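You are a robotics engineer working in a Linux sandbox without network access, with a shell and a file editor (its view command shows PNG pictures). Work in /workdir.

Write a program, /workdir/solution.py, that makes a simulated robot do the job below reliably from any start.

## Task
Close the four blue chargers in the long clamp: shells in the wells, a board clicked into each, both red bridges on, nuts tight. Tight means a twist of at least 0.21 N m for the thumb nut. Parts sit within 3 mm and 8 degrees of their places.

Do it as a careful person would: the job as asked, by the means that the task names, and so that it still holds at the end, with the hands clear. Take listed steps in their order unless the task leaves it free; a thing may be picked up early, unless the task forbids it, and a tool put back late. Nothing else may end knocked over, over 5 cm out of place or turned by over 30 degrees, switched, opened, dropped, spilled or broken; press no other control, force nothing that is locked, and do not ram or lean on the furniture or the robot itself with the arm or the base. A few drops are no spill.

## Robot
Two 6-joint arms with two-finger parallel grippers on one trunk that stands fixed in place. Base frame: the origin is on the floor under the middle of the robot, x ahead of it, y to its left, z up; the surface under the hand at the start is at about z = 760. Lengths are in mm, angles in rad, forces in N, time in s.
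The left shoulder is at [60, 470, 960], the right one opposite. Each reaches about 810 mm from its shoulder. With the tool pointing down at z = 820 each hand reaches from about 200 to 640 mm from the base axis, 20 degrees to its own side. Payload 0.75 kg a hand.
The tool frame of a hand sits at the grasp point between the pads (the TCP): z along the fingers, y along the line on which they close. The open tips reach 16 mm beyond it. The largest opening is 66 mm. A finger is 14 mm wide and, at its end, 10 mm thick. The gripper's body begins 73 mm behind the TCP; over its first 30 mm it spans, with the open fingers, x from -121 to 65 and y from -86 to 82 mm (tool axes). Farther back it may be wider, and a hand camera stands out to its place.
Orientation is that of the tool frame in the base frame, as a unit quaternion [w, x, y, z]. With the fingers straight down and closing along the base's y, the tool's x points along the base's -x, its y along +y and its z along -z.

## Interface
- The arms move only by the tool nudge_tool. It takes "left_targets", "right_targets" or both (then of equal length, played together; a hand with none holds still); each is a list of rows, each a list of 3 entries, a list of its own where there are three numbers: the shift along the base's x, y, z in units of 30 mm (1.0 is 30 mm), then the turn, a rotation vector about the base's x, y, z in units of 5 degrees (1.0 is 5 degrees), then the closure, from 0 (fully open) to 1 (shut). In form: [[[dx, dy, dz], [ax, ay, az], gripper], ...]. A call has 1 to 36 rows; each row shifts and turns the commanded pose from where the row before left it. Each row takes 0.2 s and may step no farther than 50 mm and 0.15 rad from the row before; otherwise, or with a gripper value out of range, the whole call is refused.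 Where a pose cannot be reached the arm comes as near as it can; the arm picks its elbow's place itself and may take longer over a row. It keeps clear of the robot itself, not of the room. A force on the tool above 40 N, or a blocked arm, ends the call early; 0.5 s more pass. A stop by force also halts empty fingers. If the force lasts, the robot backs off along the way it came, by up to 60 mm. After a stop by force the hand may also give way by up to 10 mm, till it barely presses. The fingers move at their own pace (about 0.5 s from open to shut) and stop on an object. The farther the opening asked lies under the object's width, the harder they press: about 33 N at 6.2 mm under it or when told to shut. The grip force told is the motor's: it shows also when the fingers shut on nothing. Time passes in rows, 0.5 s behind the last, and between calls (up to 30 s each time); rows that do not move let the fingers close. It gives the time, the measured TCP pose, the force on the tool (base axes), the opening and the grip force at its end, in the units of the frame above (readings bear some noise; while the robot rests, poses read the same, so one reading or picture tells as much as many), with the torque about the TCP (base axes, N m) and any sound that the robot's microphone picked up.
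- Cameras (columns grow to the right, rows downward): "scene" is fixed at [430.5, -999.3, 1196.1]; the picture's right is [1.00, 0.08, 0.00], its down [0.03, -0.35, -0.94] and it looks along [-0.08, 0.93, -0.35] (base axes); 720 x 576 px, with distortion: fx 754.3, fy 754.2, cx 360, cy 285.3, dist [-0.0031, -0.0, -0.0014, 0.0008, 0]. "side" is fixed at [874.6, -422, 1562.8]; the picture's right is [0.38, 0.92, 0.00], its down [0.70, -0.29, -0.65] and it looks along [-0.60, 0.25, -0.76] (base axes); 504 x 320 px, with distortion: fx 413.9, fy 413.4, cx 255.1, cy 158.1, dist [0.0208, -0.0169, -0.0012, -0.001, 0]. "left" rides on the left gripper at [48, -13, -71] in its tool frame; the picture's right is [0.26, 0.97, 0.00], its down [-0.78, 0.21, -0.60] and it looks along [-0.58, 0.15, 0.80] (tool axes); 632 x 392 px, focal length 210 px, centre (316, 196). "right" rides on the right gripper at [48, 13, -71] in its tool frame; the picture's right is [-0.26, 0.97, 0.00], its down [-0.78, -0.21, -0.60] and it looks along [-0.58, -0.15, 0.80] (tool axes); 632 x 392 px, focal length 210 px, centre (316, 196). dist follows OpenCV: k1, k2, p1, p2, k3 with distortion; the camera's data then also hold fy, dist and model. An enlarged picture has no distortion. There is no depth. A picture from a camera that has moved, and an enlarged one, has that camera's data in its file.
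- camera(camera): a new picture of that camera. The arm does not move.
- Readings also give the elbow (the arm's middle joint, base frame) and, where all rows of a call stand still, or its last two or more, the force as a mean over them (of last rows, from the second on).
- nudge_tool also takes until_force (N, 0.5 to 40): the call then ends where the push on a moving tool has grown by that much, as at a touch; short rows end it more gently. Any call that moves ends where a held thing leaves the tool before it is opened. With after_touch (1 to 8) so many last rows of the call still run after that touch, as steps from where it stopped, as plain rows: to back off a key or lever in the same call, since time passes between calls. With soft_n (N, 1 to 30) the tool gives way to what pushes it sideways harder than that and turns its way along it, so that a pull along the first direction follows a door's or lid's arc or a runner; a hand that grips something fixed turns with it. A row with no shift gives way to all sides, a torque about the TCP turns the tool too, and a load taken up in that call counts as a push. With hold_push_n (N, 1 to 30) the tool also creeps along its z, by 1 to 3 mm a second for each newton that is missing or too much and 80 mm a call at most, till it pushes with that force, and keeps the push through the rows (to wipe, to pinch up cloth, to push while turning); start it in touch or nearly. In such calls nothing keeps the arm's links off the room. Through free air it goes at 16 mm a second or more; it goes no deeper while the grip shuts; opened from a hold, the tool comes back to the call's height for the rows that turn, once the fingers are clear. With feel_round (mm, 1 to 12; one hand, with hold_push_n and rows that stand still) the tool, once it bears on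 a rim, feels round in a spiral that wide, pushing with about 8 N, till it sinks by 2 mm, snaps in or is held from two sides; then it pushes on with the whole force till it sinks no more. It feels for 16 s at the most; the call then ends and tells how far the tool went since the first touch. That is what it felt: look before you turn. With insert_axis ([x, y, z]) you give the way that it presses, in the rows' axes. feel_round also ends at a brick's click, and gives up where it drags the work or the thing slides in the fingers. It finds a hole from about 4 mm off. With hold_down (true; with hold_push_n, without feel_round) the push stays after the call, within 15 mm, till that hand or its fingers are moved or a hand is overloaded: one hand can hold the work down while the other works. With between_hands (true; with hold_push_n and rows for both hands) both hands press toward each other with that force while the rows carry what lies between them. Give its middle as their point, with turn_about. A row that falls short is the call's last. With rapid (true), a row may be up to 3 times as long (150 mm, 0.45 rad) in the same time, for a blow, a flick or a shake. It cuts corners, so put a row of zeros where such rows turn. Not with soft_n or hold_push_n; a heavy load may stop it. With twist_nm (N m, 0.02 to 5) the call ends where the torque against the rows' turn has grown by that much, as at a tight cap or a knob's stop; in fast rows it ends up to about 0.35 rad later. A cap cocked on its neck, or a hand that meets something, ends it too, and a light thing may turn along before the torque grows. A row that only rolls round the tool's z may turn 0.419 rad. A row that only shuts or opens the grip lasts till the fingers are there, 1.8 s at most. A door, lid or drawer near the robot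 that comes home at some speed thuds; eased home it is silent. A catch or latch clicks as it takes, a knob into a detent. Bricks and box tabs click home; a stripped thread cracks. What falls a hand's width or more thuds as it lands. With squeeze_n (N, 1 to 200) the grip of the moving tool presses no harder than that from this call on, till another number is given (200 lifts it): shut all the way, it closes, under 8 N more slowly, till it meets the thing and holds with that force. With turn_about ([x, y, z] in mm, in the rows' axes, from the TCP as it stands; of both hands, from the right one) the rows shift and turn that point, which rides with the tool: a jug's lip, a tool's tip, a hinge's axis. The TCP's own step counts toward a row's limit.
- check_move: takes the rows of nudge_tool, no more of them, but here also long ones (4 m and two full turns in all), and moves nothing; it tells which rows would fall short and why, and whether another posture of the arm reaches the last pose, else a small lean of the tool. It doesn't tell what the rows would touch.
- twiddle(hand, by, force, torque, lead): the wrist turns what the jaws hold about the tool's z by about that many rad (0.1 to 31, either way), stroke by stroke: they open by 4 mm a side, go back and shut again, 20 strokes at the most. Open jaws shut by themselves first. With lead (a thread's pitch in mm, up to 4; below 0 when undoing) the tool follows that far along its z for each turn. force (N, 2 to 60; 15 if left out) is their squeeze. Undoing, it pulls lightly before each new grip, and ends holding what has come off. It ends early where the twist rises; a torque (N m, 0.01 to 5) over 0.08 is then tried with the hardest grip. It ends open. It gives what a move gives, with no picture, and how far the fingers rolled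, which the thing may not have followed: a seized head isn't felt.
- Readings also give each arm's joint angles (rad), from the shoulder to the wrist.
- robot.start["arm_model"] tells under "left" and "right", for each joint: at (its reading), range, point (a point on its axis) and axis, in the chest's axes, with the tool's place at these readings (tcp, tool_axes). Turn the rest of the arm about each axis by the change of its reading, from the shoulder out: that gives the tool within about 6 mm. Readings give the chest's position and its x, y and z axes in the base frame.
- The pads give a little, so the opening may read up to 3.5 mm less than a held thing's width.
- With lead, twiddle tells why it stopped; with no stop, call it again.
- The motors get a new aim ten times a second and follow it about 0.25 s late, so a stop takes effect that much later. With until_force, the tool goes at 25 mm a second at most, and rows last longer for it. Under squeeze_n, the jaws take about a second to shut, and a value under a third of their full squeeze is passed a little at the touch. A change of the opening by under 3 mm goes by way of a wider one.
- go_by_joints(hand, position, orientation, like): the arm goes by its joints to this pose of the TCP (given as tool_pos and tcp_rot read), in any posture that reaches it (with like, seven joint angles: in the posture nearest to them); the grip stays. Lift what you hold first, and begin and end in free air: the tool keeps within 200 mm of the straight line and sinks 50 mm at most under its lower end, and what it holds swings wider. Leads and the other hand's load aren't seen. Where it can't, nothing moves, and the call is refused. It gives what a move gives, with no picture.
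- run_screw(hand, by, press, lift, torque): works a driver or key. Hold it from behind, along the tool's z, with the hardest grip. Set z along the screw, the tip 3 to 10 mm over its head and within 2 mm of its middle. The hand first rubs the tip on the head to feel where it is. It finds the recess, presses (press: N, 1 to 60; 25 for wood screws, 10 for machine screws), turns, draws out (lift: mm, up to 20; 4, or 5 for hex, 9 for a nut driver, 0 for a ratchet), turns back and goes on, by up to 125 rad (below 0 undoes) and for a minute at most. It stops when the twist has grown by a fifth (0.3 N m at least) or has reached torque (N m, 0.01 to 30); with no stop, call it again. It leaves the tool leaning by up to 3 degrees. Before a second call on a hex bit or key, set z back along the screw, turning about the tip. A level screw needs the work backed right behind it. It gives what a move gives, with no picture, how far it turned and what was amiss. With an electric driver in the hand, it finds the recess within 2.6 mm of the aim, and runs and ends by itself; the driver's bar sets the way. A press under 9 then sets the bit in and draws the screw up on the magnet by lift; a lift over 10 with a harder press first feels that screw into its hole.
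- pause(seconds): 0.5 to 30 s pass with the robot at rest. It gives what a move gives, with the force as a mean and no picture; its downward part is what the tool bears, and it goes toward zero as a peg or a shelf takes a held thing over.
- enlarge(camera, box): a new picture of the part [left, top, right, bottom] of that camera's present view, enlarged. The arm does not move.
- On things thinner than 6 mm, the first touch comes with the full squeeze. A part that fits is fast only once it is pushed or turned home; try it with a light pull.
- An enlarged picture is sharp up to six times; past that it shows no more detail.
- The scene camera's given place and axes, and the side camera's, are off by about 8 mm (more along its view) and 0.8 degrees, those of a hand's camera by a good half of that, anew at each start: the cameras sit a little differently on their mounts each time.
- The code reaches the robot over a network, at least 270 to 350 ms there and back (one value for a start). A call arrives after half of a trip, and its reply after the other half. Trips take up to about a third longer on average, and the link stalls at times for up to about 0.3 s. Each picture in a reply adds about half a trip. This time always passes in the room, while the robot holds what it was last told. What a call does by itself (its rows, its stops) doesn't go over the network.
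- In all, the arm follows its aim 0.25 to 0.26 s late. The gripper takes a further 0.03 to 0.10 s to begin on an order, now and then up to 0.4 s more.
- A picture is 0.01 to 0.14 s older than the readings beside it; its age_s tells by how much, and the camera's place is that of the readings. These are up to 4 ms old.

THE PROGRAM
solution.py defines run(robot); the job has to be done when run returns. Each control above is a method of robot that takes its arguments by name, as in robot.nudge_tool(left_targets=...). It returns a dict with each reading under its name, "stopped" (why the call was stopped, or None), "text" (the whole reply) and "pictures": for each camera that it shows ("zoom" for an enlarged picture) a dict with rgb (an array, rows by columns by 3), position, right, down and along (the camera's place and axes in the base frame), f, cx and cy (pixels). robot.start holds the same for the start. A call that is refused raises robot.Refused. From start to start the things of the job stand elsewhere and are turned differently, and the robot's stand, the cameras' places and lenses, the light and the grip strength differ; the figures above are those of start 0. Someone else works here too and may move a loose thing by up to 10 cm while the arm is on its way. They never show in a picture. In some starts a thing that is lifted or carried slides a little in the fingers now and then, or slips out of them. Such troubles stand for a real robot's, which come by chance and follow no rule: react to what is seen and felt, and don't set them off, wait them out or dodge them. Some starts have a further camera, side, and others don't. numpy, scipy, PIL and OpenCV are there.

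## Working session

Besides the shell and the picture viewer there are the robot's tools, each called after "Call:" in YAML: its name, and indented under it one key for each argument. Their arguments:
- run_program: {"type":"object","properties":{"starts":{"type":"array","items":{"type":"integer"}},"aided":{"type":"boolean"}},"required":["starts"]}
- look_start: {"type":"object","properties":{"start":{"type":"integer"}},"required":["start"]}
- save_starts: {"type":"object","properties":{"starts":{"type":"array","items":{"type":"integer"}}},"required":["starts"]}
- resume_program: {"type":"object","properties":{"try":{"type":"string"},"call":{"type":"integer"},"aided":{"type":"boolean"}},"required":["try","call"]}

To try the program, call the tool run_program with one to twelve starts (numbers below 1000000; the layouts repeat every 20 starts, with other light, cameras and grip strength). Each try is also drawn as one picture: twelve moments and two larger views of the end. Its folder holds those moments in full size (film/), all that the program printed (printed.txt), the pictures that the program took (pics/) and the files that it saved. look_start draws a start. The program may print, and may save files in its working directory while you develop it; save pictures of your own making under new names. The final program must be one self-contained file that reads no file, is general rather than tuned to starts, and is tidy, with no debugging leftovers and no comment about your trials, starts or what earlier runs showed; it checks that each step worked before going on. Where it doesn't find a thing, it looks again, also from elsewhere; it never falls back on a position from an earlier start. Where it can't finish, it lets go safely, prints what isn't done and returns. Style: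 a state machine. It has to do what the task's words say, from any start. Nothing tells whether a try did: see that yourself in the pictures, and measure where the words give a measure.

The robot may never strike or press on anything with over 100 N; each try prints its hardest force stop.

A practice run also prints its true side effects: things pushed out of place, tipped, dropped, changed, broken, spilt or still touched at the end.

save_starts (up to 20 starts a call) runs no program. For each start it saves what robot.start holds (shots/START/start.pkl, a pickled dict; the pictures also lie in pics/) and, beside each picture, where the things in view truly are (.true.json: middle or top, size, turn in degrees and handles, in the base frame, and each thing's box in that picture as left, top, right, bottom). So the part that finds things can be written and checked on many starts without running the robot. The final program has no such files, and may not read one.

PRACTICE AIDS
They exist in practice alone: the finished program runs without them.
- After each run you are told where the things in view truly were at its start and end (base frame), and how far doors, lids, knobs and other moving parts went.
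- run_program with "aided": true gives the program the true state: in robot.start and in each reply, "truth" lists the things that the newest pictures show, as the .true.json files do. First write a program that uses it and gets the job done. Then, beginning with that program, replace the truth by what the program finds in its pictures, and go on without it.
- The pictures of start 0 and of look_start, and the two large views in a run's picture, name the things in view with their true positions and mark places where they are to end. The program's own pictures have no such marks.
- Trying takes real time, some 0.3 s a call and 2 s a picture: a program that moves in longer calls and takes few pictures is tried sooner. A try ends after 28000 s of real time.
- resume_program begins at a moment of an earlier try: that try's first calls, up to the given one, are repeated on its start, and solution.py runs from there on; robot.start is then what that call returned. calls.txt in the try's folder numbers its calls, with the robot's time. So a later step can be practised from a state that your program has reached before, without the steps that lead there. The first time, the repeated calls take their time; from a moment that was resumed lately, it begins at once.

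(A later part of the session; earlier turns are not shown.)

Call:
run_program:
  starts: [1209,1210]
  aided: true

```text
start 1209: the program crashed; ended at 54 s after 22 calls; force stops 0; side effects: none; picture: runs/050_start1209/film.png
truly, at the start (base frame, mm): blue shell middle [477.0, 245.0, 793.0], turned -90.0 degrees; blue shell middle [477.0, 185.0, 793.0], turned -90.0 degrees; blue shell middle [478.0, 125.0, 793.0], turned -90.0 degrees; blue shell middle [478.0, 65.0, 793.0], turned -90.0 degrees; red bridge middle [445.0, 350.0, 767.0], turned -29.0 degrees; red bridge middle [337.0, 266.0, 767.0], turned -124.0 degrees; tested board middle [423.0, 245.0, 791.0], turned -89.0 degrees; tested board middle [423.0, 185.0, 791.0], turned -89.0 degrees; tested board middle [424.0, 125.0, 791.0], turned -89.0 degrees; tested board middle [424.0, 65.0, 791.0], turned -89.0 degrees; thumb nut middle [297.0, -64.0, 768.0], turned -81.0 degrees; thumb nut middle [377.0, -208.0, 768.0], turned -40.0 degrees; grey kit tray middle [450.0, 155.0, 774.0], turned -90.0 degrees; test button middle [594.0, 222.0, 787.0], slid to -0.0 (shut 0.0, open 3.0); tester power button middle [594.0, 175.0, 787.0], slid to -0.0 (shut 0.0, open 3.0); usb test plug middle [553.0, 125.0, 764.0], turned -90.0 degrees
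truly, at the end (base frame, mm): blue shell middle [477.0, 245.0, 793.0], turned -90.0 degrees; blue shell middle [477.0, 185.0, 793.0], turned -90.0 degrees; blue shell middle [478.0, 125.0, 793.0], turned -90.0 degrees; blue shell middle [478.0, 65.0, 793.0], turned -90.0 degrees; red bridge middle [445.0, 350.0, 767.0], turned -29.0 degrees; red bridge middle [337.0, 266.0, 767.0], turned -124.0 degrees; tested board middle [423.0, 245.0, 791.0], turned -89.0 degrees; tested board middle [423.0, 185.0, 791.0], turned -89.0 degrees; tested board middle [424.0, 125.0, 791.0], turned -89.0 degrees; tested board middle [424.0, 65.0, 791.0], turned -89.0 degrees; thumb nut middle [297.0, -64.0, 768.0], turned -81.0 degrees; thumb nut middle [377.0, -208.0, 768.0], turned -40.0 degrees; test button middle [594.0, 222.0, 787.0], slid to -0.0 (shut 0.0, open 3.0); tester power button middle [594.0, 175.0, 787.0], slid to -0.0 (shut 0.0, open 3.0); grey kit tray middle [450.0, 155.0, 774.0], turned -90.0 degrees; charger tester middle [645.0, 250.0, 810.0], turned -90.0 degrees
truly, parts that move: test button slides from 0 (shut) to 3 (open) mm: -0 at the start, -0 to -0 on the way, -0 at the end; tester power button slides from 0 (shut) to 3 (open) mm: -0 at the start, -0 to -0 on the way, -0 at the end
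real time 84 calls 22 pics 13
Traceback (most recent call last):
  File "solution.py", line 1883, in run
    try: (globals().get('main') or _run)(spy)
         ~~~~~~~~~~~~~~~~~~~~~~~~~~~~~~~^^^^^
  File "solution.py", line 1827, in main
    go(job.approach, 2, 'bridge')
    ~~^^^^^^^^^^^^^^^^^^^^^^^^^^^
  File "solution.py", line 1810, in go
    name = state.__name__; state = state()
                                   ~~~~~^^
  File "solution.py", line 1756, in g
    if not a: POINTS[len(SPY.log) - 1, name] = _dump(job)
                                               ~~~~~^^^^^
  File "solution.py", line 1727, in _dump
    keep = job.link.latest; job.link.latest = None; f = _io.BytesIO(); P(f).dump(job.__dict__); job.link.latest = keep; return f.getvalue()
                                                                       ~~~~~~~~~^^^^^^^^^^^^^^
AttributeError: Can't get local object 'main.<locals>.<lambda>'

start 1210: the program crashed; ended at 238 s after 139 calls; force stops 0; side effects: none; picture: runs/050_start1210/film.png
truly, at the start (base frame, mm): blue shell middle [415.0, 142.0, 793.0], turned -94.0 degrees; blue shell middle [410.0, 82.0, 793.0], turned -94.0 degrees; blue shell middle [406.0, 22.0, 793.0], turned -94.0 degrees; blue shell middle [402.0, -38.0, 793.0], turned -94.0 degrees; red bridge middle [273.0, 130.0, 767.0], turned -74.0 degrees; red bridge middle [296.0, -165.0, 767.0], turned 130.0 degrees; tested board middle [361.0, 145.0, 791.0], turned -94.0 degrees; tested board middle [357.0, 85.0, 791.0], turned -94.0 degrees; tested board middle [352.0, 26.0, 791.0], turned -94.0 degrees; tested board middle [348.0, -34.0, 791.0], turned -94.0 degrees; thumb nut middle [288.0, -384.0, 768.0], turned 153.0 degrees; thumb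 nut middle [504.0, -207.0, 768.0], turned -32.0 degrees; grey kit tray middle [381.0, 54.0, 774.0], turned -94.0 degrees; usb test plug middle [503.0, 25.0, 764.0], turned -90.0 degrees; fitted charger board middle [567.0, -64.0, 770.0], turned -105.0 degrees; charger middle [578.0, -67.0, 770.0], turned -105.0 degrees
truly, at the end (base frame, mm): blue shell middle [416.0, 141.0, 793.0], turned -94.0 degrees; blue shell middle [411.0, 81.0, 793.0], turned -94.0 degrees; blue shell middle [407.0, 21.0, 793.0], turned -94.0 degrees; blue shell middle [411.0, -179.0, 792.0], turned -90.0 degrees; red bridge middle [273.0, 130.0, 767.0], turned -74.0 degrees; red bridge middle [296.0, -165.0, 767.0], turned 130.0 degrees; tested board middle [348.0, -35.0, 791.0], turned -95.0 degrees; tested board middle [358.0, 85.0, 791.0], turned -94.0 degrees; tested board middle [353.0, 25.0, 791.0], turned -94.0 degrees; tested board middle [411.0, -179.0, 804.0], turned -90.0 degrees; thumb nut middle [288.0, -384.0, 768.0], turned 153.0 degrees; thumb nut middle [504.0, -207.0, 768.0], turned -32.0 degrees; grey kit tray middle [382.0, 53.0, 774.0], turned -95.0 degrees; usb test plug middle [503.0, 25.0, 764.0], turned -90.0 degrees; tester power button middle [544.0, 75.0, 787.0], slid to -0.0 (shut 0.0, open 3.0); fitted charger board middle [567.0, -64.0, 770.0], turned -105.0 degrees
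truly, parts that move: tester power button slides from 0 (shut) to 3 (open) mm: -0 at the start, -0 to -0 on the way, -0 at the end; test button slides from 0 (shut) to 3 (open) mm: -0 at the start, -0 to -0 on the way, -0 at the end
real time 382 calls 139 pics 18
Traceback (most recent call last):
  File "solution.py", line 1883, in run
    try: (globals().get('main') or _run)(spy)
         ~~~~~~~~~~~~~~~~~~~~~~~~~~~~~~~^^^^^
  File "solution.py", line 1837, in main
    raise RuntimeError('diagnosis only')
RuntimeError: diagnosis only
```

```bash
cd /workdir; cp old/final_049.py solution.py; for d in runs/050*; do echo "=== $d"; grep -v "zzz\| > " $d/trace.txt | cut -c1-420 | tail -42; done
```

```text
=== runs/050_start1209
[16] seek 10 [('bridge', '(332.1 265.5 777.7 2.4 4.8 -35.0)')]
[18] seek 11 [('bridge', '(332.1 265.5 777.7 2.4 4.8 -35.0)'), ('bridge', '(441.5 333.4 798.3 34.8 -4.3 64.6)')]
[20] seek 12 [('bridge', '(332.1 265.5 777.7 2.4 4.8 -35.0)'), ('bridge', '(441.5 333.4 798.3 34.8 -4.3 64.6)')]
[22] seek 13 [('bridge', '(332.1 265.5 777.7 2.4 4.8 -35.0)'), ('bridge', '(441.5 333.4 798.3 34.8 -4.3 64.6)'), ('bridge', '(442.4 348.8 774.0 -0.0 -0.0 60.8)')]
=== runs/050_start1210
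[10] == 11 shell right cost 0 tilt 0 along 0 from (408 -38 822) to clamp (0 101 26)
[12]    confirm p9 shell True s1.00/46 moved (0.1 0.0 0.3 -0.1 0.0 0.2) at (27.1 -90.0 33.3) 
[12]    truth [{'name': 'blue shell', 'centre': [415.0, 142.0, 793.0], 'size': [37.0, 20.0, 57.0], 'yaw': -94.0, 'tilt': 0, 'foot_top_z': [765.0, 822.0]}, {'name': 'blue shell', 'centre': [410.0, 82.0, 793.0], 'size': [37.0, 20.0, 57.0], 'yaw': -94.0, 'tilt': 0, 'foot_top_z': [765.0, 822.0]}, {'name': 'blue shell
[12]    est (407.5 -38.4 822.3 -0.1 0.0 -3.8) tray (386.7 53.2 -3.9) offs (0.4 0.4 -0.3 -1.6 -1.4 0.7)
[20]    lower n8 met=False [-1.4 1.4 z32.9 F2] [0.2 -1.4 z21.3 F2] [0.9 -1.6 z16.9 F2] [-0.1 -1.1 z11.3 F2] [-0.9 -0.4 z8.0 F1] [-0.3 0.3 z3.4 F2] [-0.4 -0.1 z1.5 F2] [-1.1 -0.9 z-0.9 F1]
[27]    zoom (-0.1 -0.1 -0.2 -0.4 0.3 0.4)
[27]    load p11 True s0.99/55 slid (-0.5 -0.1 0.1 -0.3 0.4 0.4) w19.5 
[27]    truth [{'name': 'blue shell', 'centre': [415.0, 142.0, 793.0], 'size': [37.0, 20.0, 57.0], 'yaw': -94.0, 'tilt': 0, 'foot_top_z': [765.0, 822.0]}, {'name': 'blue shell', 'centre': [410.0, 82.0, 793.0], 'size': [37.0, 20.0, 57.0], 'yaw': -94.0, 'tilt': 0, 'foot_top_z': [765.0, 822.0]}, {'name': 'blue shell
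[27]    est (414.4 -179.9 870.2 0.3 -0.3 0.6) tray (386.7 53.1 -3.9) offs (0.4 0.3 -0.2 -1.6 -1.4 0.7)
[40]    lower n13 met=True [-0.3 1.2 z40.9 F2] [-0.5 -0.3 z35.6 F3] [-0.7 -0.7 z33.1 F2] [0.1 -0.4 z29.1 F3] [0.2 -0.8 z25.0 F1] [0.6 -0.3 z24.6 F5] [-0.2 0.8 z21.7 F2] [0.1 0.6 z16.9 F2] [-0.2 1.2 z15.8 F3] [-1.1 0.3 z11.5 F2] [-0.7 -0.0 z10.0 F7] [-0.6 0.0 z10.0 F10]
[46]    confirm p12 shell True s1.00/46 moved (0.6 0.5 0.6 0.1 0.1 -0.2) at (-0.0 101.5 26.6) 
[46] == 11 board right cost 0 tilt 0 along 0 from (354 -35 811) to clamp (0 101 29)
[48]    confirm p13 board True s0.96/64 moved (0.0 -0.1 0.1 -0.1 0.0 0.1) at (-27.0 -90.1 21.9) 
[48]    truth [{'name': 'blue shell', 'centre': [415.0, 142.0, 793.0], 'size': [37.0, 20.0, 57.0], 'yaw': -94.0, 'tilt': 0, 'foot_top_z': [765.0, 822.0]}, {'name': 'blue shell', 'centre': [410.0, 82.0, 793.0], 'size': [37.0, 20.0, 57.0], 'yaw': -94.0, 'tilt': 0, 'foot_top_z': [765.0, 822.0]}, {'name': 'blue shell
[48]    est (353.9 -34.8 810.9 -0.1 0.0 -3.8) tray (387.0 53.3 -4.0) offs (0.4 0.4 -0.2 -1.6 -1.4 0.7)
[57]    lower n9 met=False [-1.0 2.2 z30.2 F3] [-0.4 0.2 z21.5 F2] [-0.0 -1.0 z14.3 F2] [0.8 -1.0 z10.5 F1] [0.8 -1.2 z7.0 F2] [-0.6 -1.5 z3.0 F2] [-0.5 -0.3 z1.7 F2] [-0.8 0.7 z0.9 F2] [-0.6 0.2 z0.4 F2]
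[63]    load p14 True s0.94/76 slid (-0.3 0.2 0.7 0.4 -0.3 -0.1) w16.0 
[63]    truth [{'name': 'blue shell', 'centre': [415.0, 142.0, 793.0], 'size': [37.0, 20.0, 57.0], 'yaw': -94.0, 'tilt': 0, 'foot_top_z': [765.0, 822.0]}, {'name': 'blue shell', 'centre': [410.0, 82.0, 793.0], 'size': [37.0, 20.0, 57.0], 'yaw': -94.0, 'tilt': 0, 'foot_top_z': [765.0, 822.0]}, {'name': 'blue shell
[63]    est (416.4 -178.7 895.0 1.0 -0.5 -0.6) tray (387.0 53.3 -4.0) offs (0.4 0.4 -0.2 -1.5 -1.4 0.7)
[83]    lower n20 met=True [0.9 0.6 z46.4 F2] [-0.3 -0.3 z45.0 F2] [0.4 -0.3 z43.4 F2] [0.4 -0.1 z40.3 F2] [-1.2 0.4 z36.1 F1] [-0.9 -0.3 z32.9 F2] [0.6 -1.1 z30.4 F3] [-1.5 -1.0 z26.0 F0] [-0.3 -0.1 z24.5 F1] [0.0 0.2 z22.4 F3] [0.4 0.4 z22.1 F7] [0.6 0.6 z22.0 F11]
[99]    lower n10 met=True [-1.7 -0.7 z22.7 F3] [-2.1 -0.9 z18.7 F2] [-2.3 -1.1 z16.4 F1] [1.2 1.2 z16.3 F1] [0.4 -0.2 z15.9 F1] [0.0 -0.6 z14.8 F2] [-0.0 -0.2 z12.0 F2] [0.8 0.5 z10.2 F3] [0.8 -0.0 z7.4 F4] [1.6 0.3 z6.4 F4 snap]
[103]    confirm p15 board True s1.00/48 moved (0.3 -0.2 0.2 -0.2 -0.1 0.1) at (0.6 101.6 29.2) 
[103] == 11 board left cost 6 tilt 0 along 0 from (366 145 811) to tray (-27 -90 22)
[106]    confirm p16 board True s0.93/55 moved (0.2 -0.1 0.0 0.1 -0.0 0.0) at (-26.8 89.9 21.8) 
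[106]    truth [('tested board', None, None), ('tested board', None, None), ('tested board', None, None), ('tested board', None, None)]
[106]    est (367.4 146.6 810.8 0.1 -0.0 -4.0) tray (387.8 55.0 -4.1) offs (1.4 0.4 -0.1 -3.7 -2.3 -0.7)
[114]    lower n7 met=False [2.2 2.2 z21.0 F4] [0.5 1.1 z14.3 F3] [-0.2 1.1 z10.3 F2] [-0.2 1.0 z8.0 F2] [-0.7 -0.2 z4.8 F3] [-0.9 -0.4 z2.0 F2] [-0.4 0.5 z-0.9 F2]
[121]    load p17 True s0.80/79 slid (-0.5 0.1 0.6 0.4 -0.2 0.1) w16.0 
[121]    truth [('tested board', None, None), ('tested board', None, None), ('tested board', None, None), ('tested board', None, None), ('fitted charger board', None, None)]
[121]    est (352.7 -33.5 855.9 -0.0 0.2 176.0) tray (387.6 54.3 -4.6) offs (1.5 0.4 -0.2 -3.8 -2.2 -0.6)
[133]    lower n12 met=True [-0.2 -0.0 z47.9 F2] [-0.3 0.4 z41.2 F2] [0.1 -0.0 z35.6 F2] [0.2 0.6 z32.5 F1] [0.9 -0.1 z31.5 F3] [0.7 0.1 z27.9 F3] [-0.2 1.0 z19.6 F1] [-0.1 1.1 z17.8 F3] [-0.2 0.8 z15.3 F1] [-0.4 1.1 z14.6 F1] [0.7 0.7 z12.6 F3] [0.6 -0.9 z10.6 F13]
[139]    confirm p18 board True s0.98/64 moved (-0.6 0.5 -0.1 0.6 0.0 -0.3) at (-27.0 -90.1 21.7) 
```

```bash
cd /workdir; ls; cmp solution.py old/final_049.py && echo same; wc -l src/*.py; uptime; nproc
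```

```text
__pycache__
dev
old
pics
runs
shots
solution.py
src
start0
tmp
same
   94 src/10_geometry.py
  242 src/20_arm.py
  203 src/30_pictures.py
  154 src/40_shapes.py
  147 src/50_hand.py
   40 src/60_survey.py
  245 src/70_bench.py
  144 src/80_plans.py
  444 src/90_job.py
 1713 total
 12:13:06 up 15 min,  0 users,  load average: 0.01, 0.14, 0.15
2
```

```bash
cd /workdir; cat src/90_job.py
```

```text
# ------------------------------------------------------------------ the job

CLEAR_HEIGHT = 875.0        # on the way, nothing hangs lower than this
MOST_TROUBLES, MOST_POPS = 40, 80       # for one seat
OVERSHOOT = 10.0            # a part is let down at most this far past its seat
STROKE = 2.6                # rad that the last joint turns to either side
MOST_STROKES = 14
LIGHT_GRIP, FULL_GRIP = 12, 200
SEATED_TWIST, LEAST_TWIST, GOOD_TWIST = 0.1, 0.235, 0.27    # N m as read, with room for the wrist's friction
PROBES = [(0, 0), (0, 0), (0.9, 0), (-0.9, 0), (0, 2), (0, -2), (1.8, 0), (-1.8, 0)]    # aims at a seat, try by try


def vantage(x, y, z, pitch, yaw):
    return shift(x, y, z) @ turn(y=pitch) @ turn(z=yaw) @ DOWN


PARKS = {"right": vantage(300, -400, 1080, 0, -60), "left": vantage(300, 300, 1080, 0, -15)}
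VANTAGES = {"right": [vantage(380, -260, 1100, 8, 15), vantage(490, -260, 1060, 8, 15), vantage(450, -200, 1000, 0, -60),
                      vantage(450, -500, 1020, 0, -90), vantage(330, -130, 1020, 0, -90)],
            "left": [PARKS["left"], vantage(480, 280, 1060, 8, -15), vantage(420, 260, 1020, 0, 60),
                     vantage(330, 130, 1020, 0, 90)]}


class Job:
    """The state machine: each state is a method that gives the next one."""

    def __init__(self, robot):
        self.link = Link(robot)
        self.right, self.left = Hand(self.link, "right"), Hand(self.link, "left")
        self.bench = Bench([self.right, self.left])
        self.planner = Planner(self.bench, self.right, self.left)
        self.open_seats = list(JOB)
        self.hand = self.right      # the hand at work; the other one is parked
        self.plan = None
        self.origin = None          # where the part in hand was taken from
        self.twist = 0.0            # how tight the nut at work has been turned
        self.troubles = self.pops = self.probes = self.strokes = self.silent_presses = 0

    def run(self):
        state = self.survey
        while state:
            try:
                state = state()
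            except Trouble as trouble:
                print(f"Trouble: {trouble}.")
                self.troubles += trouble.weight
                state = self.recover if self.troubles <= MOST_TROUBLES else self.give_up

    # ---- moving and looking

    def employ(self, hand):
        if hand is not self.hand:
            self.travel(PARKS[self.hand.name])
        self.hand = hand

    def travel(self, goal):
        """Moves up, across and down, unless the goal is close by."""
        hand, goal = self.hand, self.hand.drawn_in(goal)
        hang = TIP_Z + (hand.load.kind.height if hand.load else 0)
        vias = [hand.drawn_in(shift(z=CLEAR_HEIGHT + hang - pose[2, 3]) @ pose)
                for pose in (hand.pose, goal) if pose[2, 3] - hang < CLEAR_HEIGHT]
        step = gap(hand.pose, goal)
        hand.sweep(*(vias if norm(step[:2]) > 30 or norm(step[3:]) > 40 else []), goal, pace=20 if hand.load else 35)

    def look(self):
        shot = self.hand.develop(self.hand.picture())
        self.bench.observe(shot)
        return shot

    def views(self):
        """Shots from where the hand is, then from higher up, then from farther back."""
        yield self.look()
        for step in (shift(z=30), shift(y=-25 * self.hand.side, z=20)):
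            self.hand.sweep(self.hand.drawn_in(step @ self.hand.pose))
            yield self.look()

    def seat_pose(self):
        """Where the part is to end, turned as the hand will hold it there."""
        seat = self.plan.seat
        pose = self.bench.pose(seat)
        if seat in BOARD_SEATS:
            shell = self.bench.pose(self.bench.occupant(Part(SHELL, CLAMP, seat.local)))
            pose = shift(*shell[:2, 3], pose[2, 3]) @ turn(z=heading(shell))
        if seat in NUT_SEATS:
            return pose @ turn(z=np.degrees(self.hand.joints_at(pose @ self.plan.grip)[5] + STROKE))
        return pose @ facing(self.hand)

    def standing(self):
        """How high the part stands over its seat."""
        return self.bench.pose(self.plan.part)[2, 3] - self.bench.pose(self.plan.seat)[2, 3]

    def unclicked(self):
        """How many of the boards in the clamp have not been heard to click, or have popped out again."""
        return sum(bool(self.bench.occupant(seat)) for seat in BOARD_SEATS) - self.link.clicks

    # ---- states: finding

    def survey(self):
        """Both cameras learn how they sit on their hands, and find the fixtures and the parts."""
        shots = []
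        for hand, count in ((self.left, 1), (self.right, 3)):
            pictures = [self.link.robot.start["pictures"][hand.name]]
            hand.take_command()
            for pose in VANTAGES[hand.name][:count]:
                hand.sweep(pose)
                pictures.append(hand.picture())
            self.bench.atlas.set_mount(hand, hand.find_mount(pictures))
            hand.balance_colours(pictures)
            shots = [hand.develop(picture) for picture in pictures] + shots
        for step in (self.bench.observe, self.bench.take_stock):
            for shot in shots:
                shot.hand.situate(shot)
                step(shot)
        self.open_seats[:4] = self.planner.well_order()
        return self.choose

    def choose(self):
        if not self.open_seats:
            return self.finish
        self.plan = self.planner.route(self.open_seats[0])
        return self.approach if self.plan else self.search

    def search(self):
        """Looks from one place after another until there is a way to go on."""
        seat, self.bench.spots = self.open_seats[0], []
        for hand in (self.hand, self.left if self.hand is self.right else self.right):
            self.employ(hand)
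            for pose in sorted(VANTAGES[hand.name], key=lambda pose: norm(gap(hand.pose, pose)[:2])):
                self.travel(pose)
                shot = self.look()
                self.bench.seek(shot, seat.kind)
                self.bench.recount(shot, seat.kind)
                if self.planner.route(seat):
                    return self.choose
        self.bench.forget_loose(seat.kind)
        raise Trouble(f"no {seat.kind.name} was found within reach", weight=15)

    def look_below(self):
        """Seeks a part that has slipped or been tipped over, however it has landed."""
        self.plan = None
        self.travel(shift(z=max(CLEAR_HEIGHT - self.hand.pose[2, 3], 0)) @ self.hand.pose)
        for shot in self.views():
            self.bench.seek(shot, self.open_seats[0].kind)
            if self.open_seats[0].kind is NUT:
                for kind in FALLEN[NUT]:
                    self.bench.spot(shot, kind, within=160)
        return self.choose

    # ---- states: bringing a part to its seat

    def approach(self):
        """Hovers over the part and makes sure of its place."""
        _, hand, part, spin, grip, _ = self.plan
        self.employ(hand)
        hand.closure, expected = closure_for(part.kind.opening), self.bench.pose(part)
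        self.travel(shift(z=part.kind.bite + 26) @ at_rest(expected) @ spin @ grip)
        self.bench.atlas.loosen(TRAY)
        for shot in self.views():
            if part.kind is NUT and self.bench.upturned(shot, part):
                part.kind, self.plan = UPTURNED_NUT, None
                raise Trouble("the nut lies upside down")
            if self.bench.located(part) and self.bench.confirm(shot, part, 10, part.kind.play):
                break
        else:
            if self.bench.located(part):
                self.bench.parts.remove(part)
            self.bench.seek(shot, self.open_seats[0].kind)
        if not self.bench.still_at(part, expected) or part not in self.bench.parts:
            raise Trouble(f"the {part.kind.name} is not where it was")
        return self.grasp

    def grasp(self):
        _, hand, part, spin, grip, _ = self.plan
        kind, pose, tips = part.kind, self.bench.pose(part), shift(z=TIP_Z)
        goal = at_rest(pose) @ spin @ grip
        step = gap(hand.pose, goal)
        if norm(step[:2]) > 5 or step[2] < -kind.bite - 40:
            hand.sweep(shift(z=kind.bite + 15) @ goal)
        if hand.lower(goal @ tips, tips, 3, aim=1.2) and gap(hand.pose, goal)[2] < -kind.bite / 2:
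            raise Trouble(f"the fingers met something over the {kind.name}")
        hand.set_opening(0, squeeze_n=FULL_GRIP)
        if abs(hand.opening - 2 * kind.half[0] + 1) > 3:
            raise Trouble(f"the fingers closed to {hand.opening:.0f} mm on the {kind.name}")
        if gap(hand.pose, goal)[2] > 3:
            raise Trouble(f"the fingers sank too far down the {kind.name}")
        self.origin = next((seat for seat in RESTS + JOB if self.bench.occupant(seat) is part),
                           Seat(kind, part.carrier, part.local @ spin @ facing(hand), 0))
        self.bench.pick_up(part, hand, pose @ spin)
        self.twist = self.probes = self.strokes = 0
        hand.rise(self.origin.depth + 8)
        return self.bring

    def bring(self):
        """Holds the part over its seat and looks at both."""
        hand, seat, expected = self.hand, self.plan.seat, self.seat_pose()
        self.travel(hand.placing(expected @ shift(z=seat.depth + HOVER)))
        hand.check_hold()
        self.bench.atlas.loosen(TRAY)
        if not any(self.bench.confirm_load(shot) for shot in self.views()):
            print(f"The {seat.kind.name} is felt but not seen in the fingers.")
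        if seat.carrier is TRAY and not self.bench.still_at(seat, expected):
            self.plan = self.plan._replace(seat=None)
            raise Trouble("the tray is not where it was")
        if seat in NUT_SEATS and hand.holds_askew():
            self.plan = self.plan._replace(seat=None)
            raise Trouble("the nut lies askew in the fingers")
        return self.insert

    def divert(self):
        """Finds a place to put down a part that cannot go where it was meant to."""
        for pose in VANTAGES[self.hand.name]:
            if plan := self.planner.detour(self.plan, self.open_seats[0]):
                self.plan = plan
                return self.bring
            self.travel(pose)
            self.bench.take_stock(self.look())
        raise Trouble(f"there is no place to put the {self.plan.part.kind.name} down", weight=15)

    def insert(self):
        hand, seat = self.hand, self.plan.seat
        pose = self.seat_pose() @ shift(*PROBES[self.probes % len(PROBES)])
        foot = shift(z=-min(seat.kind.height, 45))
        goal, point = pose @ foot, hand.load.local @ foot
        step = gap(hand.pose @ point, goal)
        if seat in NUT_SEATS:
            hand.take_command()
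        if norm(step[:2]) > 5 or norm(step[3:]) > 4 or step[2] < -seat.depth - HOVER - 15:
            hand.sweep(hand.placing(pose @ shift(z=seat.depth + HOVER - 8)))
        met = hand.lower(goal @ shift(z=-OVERSHOOT), point, seat.depth + OVERSHOOT, push=5)
        hand.check_hold()
        if met and self.standing() < seat.leeway:
            return self.thread if seat in NUT_SEATS else self.release
        self.probes += 1
        standing = self.standing()
        hand.rise(seat.depth - standing + 8)
        if self.probes % len(PROBES) == 0:
            self.planner.discourage(self.plan)
            self.plan = self.plan._replace(seat=None)
        raise Trouble(f"the {seat.kind.name} stopped {standing:.0f} mm over its seat")

    def release(self):
        _, hand, part, _, _, seat = self.plan
        self.bench.put_down(hand, seat.carrier, shift(z=-self.standing()) @ upright(self.bench.pose(part)) @ facing(hand))
        hand.set_opening(part.kind.opening)
        hand.rise(part.kind.bite + 20, step=12)
        return self.click if seat in BOARD_SEATS else self.verify

    def turn_over(self):
        """Rights a fallen part: grips it, tips it in the air, sets it down and draws the fingers off it."""
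        hand, part = self.hand, self.plan.part
        pose = self.bench.pose(part)
        place = shift(*pose[:2, 3], TABLE) @ turn(z=heading(pose)) @ facing(hand)
        for way in RIGHTINGS[part.kind]:
            aloft = [shift(z=20) @ place @ tool for tool in way]
            hand.sweep(aloft[0])
            if hand.lower(place @ way[0], np.eye(4), 10, aim=1.2):
                hand.rise(5)
            hand.set_opening(0)
            hand.rise(12)
            hand.sweep(*aloft[1:])
            hand.lower(shift(z=-8) @ place @ way[-1], np.eye(4), 15, aim=1.2, push=5)
            hand.set_opening(part.kind.opening)
            hand.sweep(hand.pose @ shift(z=-25), *aloft[::-1])
        raise Trouble(f"the {part.kind.name} had to be righted")

    # ---- states: fastening

    def press(self, top):
        """Pushes down on a top face with the shut fingertips, until a click is heard."""
        hand, tips, clicks = self.hand, shift(TIP_X, 0, TIP_Z), self.link.clicks
        hand.closure = 1.0
        self.travel(shift(z=18) @ top @ ACROSS @ invert(tips))
        hand.lower(shift(z=-8) @ top @ ACROSS, tips, 14, aim=1.5, push=16, until=lambda: self.link.clicks > clicks)
        hand.rise(20, step=12)
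        self.silent_presses = 0 if self.link.clicks > clicks else self.silent_presses + 1

    def settle_clicks(self):
        """Mends the count for sounds that went unheard: a board that stays silent under press after press is home."""
        if self.unclicked() < 0 or self.silent_presses >= 4:
            self.link.clicks += self.unclicked()
            self.silent_presses = 0

    def click(self):
        """Presses the board home, beside its socket."""
        for along in (8, -8):
            if self.unclicked() > 0:
                self.press(self.seat_pose() @ shift(y=along))
        self.hand.set_opening(BOARD.opening)
        return self.verify

    def thread(self):
        """Gives the nut its first turn, so that it stays on the stud when it is let go."""
        hand = self.hand
        self.bench.put_down(hand, CLAMP, self.seat_pose() @ shift(z=self.standing()))
        hand.roll(STROKE, hand.told[:3, 3] + [0, 0, 3] - hand.pose_at(hand.command)[:3, 3])
        return self.screw

    def nut_miss(self):
        """The shift that brings the fingers to their place on the nut."""
        return gap(self.hand.pose, self.seat_pose() @ shift(z=self.standing() + TIP_Z - 11))[:3]

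    def regrip(self, angle, squeeze):
        """Lets go of the nut, sees how far down it is, turns the wrist back and grips it again."""
        hand = self.hand
        hand.set_opening(NUT.opening + 1)
        self.bench.confirm(self.look(), self.plan.part, 3, (1, 1, 3, 1, 1, 0.1))
        hand.roll(angle)
        for _ in range(3):
            if norm(self.nut_miss() * [1, 1, 0.7]) > 2.5:
                hand.roll(angle + 1.3, 0.8 * self.nut_miss())
                hand.roll(angle)
        nudge = 0.7 * self.nut_miss() - [0, 0, 1]
        hand.set_opening(0, squeeze_n=squeeze)
        if abs(hand.opening - 2 * NUT.half[0] + 1) > 3:
            raise Trouble(f"the fingers closed to {hand.opening:.0f} mm on the nut")
        return nudge

    def straddle(self):
        """Sets the open fingers round a nut that is on its stud."""
        hand, goal = self.hand, self.seat_pose() @ shift(z=self.standing() + 2) @ self.plan.grip
        self.travel(shift(z=35) @ goal)
        self.check_seat()
        hand.take_command()
        if hand.lower(goal, np.eye(4), 12, aim=1.5) and gap(hand.pose, goal)[2] < -4:
            raise Trouble("the fingers met something over the nut")
        return self.screw

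    def screw(self):
        """One stroke of the wrist with a light grip; near the seat it goes in steps and stops where the nut begins to bear."""
        hand, nudge, twists = self.hand, self.regrip(-STROKE, LIGHT_GRIP), [0.0]
        self.strokes += 1
        angles = np.linspace(-STROKE, STROKE, 18 if self.standing() < 1.8 else 2)[1:]
        for angle in angles:
            hand.roll(angle, nudge / len(angles))
            twists.append(hand.twist)
            if self.standing() < 1.8 and np.mean(twists[-2:]) > SEATED_TWIST:
                return self.tighten
        return self.screw if self.strokes < MOST_STROKES else self.tighten

    def tighten(self):
        """Turns the nut on in small steps with the full grip, until the mean twist is safely over the least that is asked."""
        hand, twists = self.hand, [0.0] * 8
        enough = max(GOOD_TWIST - 0.004 * self.pops, LEAST_TWIST)
        self.regrip(-1.0, FULL_GRIP)
        while hand.command[5] < STROKE and np.mean(twists[-8:]) < enough and self.unclicked() <= 0:
            hand.roll(hand.command[5] + (0.04 if max(twists[-3:]) > 1.5 * SEATED_TWIST else 0.1))
            twists.append(hand.twist)
        self.twist = np.mean(twists[-8:])
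        if self.unclicked() > 0:
            hand.roll(hand.command[5] - 1.6)
            self.twist = 0.0
        hand.set_opening(NUT.opening)
        hand.rise(30, step=12)
        return self.reclick if self.unclicked() > 0 else self.verify

    def reclick(self):
        """Presses the boards home again, through the bridge under the slackened nut."""
        for seat in BOARD_SEATS:
            if abs(seat.local[1, 3] - self.plan.seat.local[1, 3]) < BRIDGE.half[1]:
                self.press(self.bench.pose(seat) @ shift(z=BRIDGE.height))
        self.settle_clicks()
        self.hand.set_opening(NUT.opening)
        self.pops += 1
        print("A board popped under the load; the nut was slackened and the board pressed home again.")
        return self.straddle if self.pops <= MOST_POPS else self.give_up

    # ---- states: checking and ending

    def check_seat(self, felt=False):
        """Measures the part in its seat; one that is neither seen nor felt there is given up for lost."""
        part = self.plan.part
        spread = (2, 2, 2, 2, 2, min(part.kind.play[5], 3))
        if not any(self.bench.confirm(shot, part, 4, spread) for shot in self.views()) and not felt:
            self.bench.parts.remove(part)
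            raise Trouble(f"the {part.kind.name} is not seen in its seat")

    def verify(self):
        """Looks whether the part sits where it was put."""
        part, seat = self.plan.part, self.plan.seat
        self.check_seat(felt=self.twist > 0 or seat in BOARD_SEATS and self.unclicked() <= 0)
        if seat is self.open_seats[0]:
            if self.standing() > 2.5:
                raise Trouble(f"the {part.kind.name} stands {self.standing():.1f} mm over its seat")
            if part.kind in (SHELL, BRIDGE) and abs(wrap(heading(part.local), 180)) > 5:
                raise Trouble(f"the {part.kind.name} sits turned")
            self.settle_clicks()
            if self.unclicked() > 0:
                raise Trouble("a board is not clicked home")
            if part.kind is NUT and self.twist < LEAST_TWIST:
                raise Trouble("the nut is not yet tight")
            self.bench.fitted.append(part)
            self.open_seats.remove(seat)
            self.troubles = self.pops = 0
        return self.turn_over if part.kind in RIGHTINGS else self.choose

    def recover(self):
        """Goes on from whatever the hand still holds or has put down."""
        if not self.plan:
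            return self.choose
        hand, part, seat = self.hand, self.plan.part, self.plan.seat
        if hand.load:
            hand.check_hold()
            return self.bring if seat else self.divert
        hand.set_opening(part.kind.opening)
        if part in self.bench.parts and (part.carrier is hand or part.kind in RIGHTINGS):
            self.bench.parts.remove(part)
            return self.look_below
        if hand.pose[2, 3] < CLEAR_HEIGHT:
            hand.rise(25, step=12)
        if self.bench.occupant(seat) is part and seat in BOARD_SEATS + NUT_SEATS:
            return self.click if part.kind is BOARD else self.straddle
        return self.choose

    def give_up(self):
        """Puts back what the hand holds and lets go."""
        hand = self.hand
        if hand.load:
            self.plan, self.probes = self.plan._replace(seat=self.origin), 0
        for _ in range(4):
            with suppress(Trouble):
                if hand.load and self.plan.seat:
                    self.bring()
                    self.insert()
                    self.release()
        with suppress(Trouble):
            if hand.load:
                hand.lower(shift(z=TABLE - hand.pose[2, 3]) @ hand.pose, np.eye(4), 100)
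        with suppress(Trouble):
            hand.load = None
            hand.set_opening(NUT.opening)
        return self.finish

    def finish(self):
        with suppress(Trouble):
            self.travel(PARKS[self.hand.name])
        for kind in (SHELL, BOARD, BRIDGE, NUT):
            if count := sum(seat.kind is kind for seat in self.open_seats):
                print(f"Not done: {count} x {kind.name}.")
        if not self.open_seats:
            print("Done: the four chargers are closed in the clamp and both nuts are tight.")


def run(robot):
    Job(robot).run()
```

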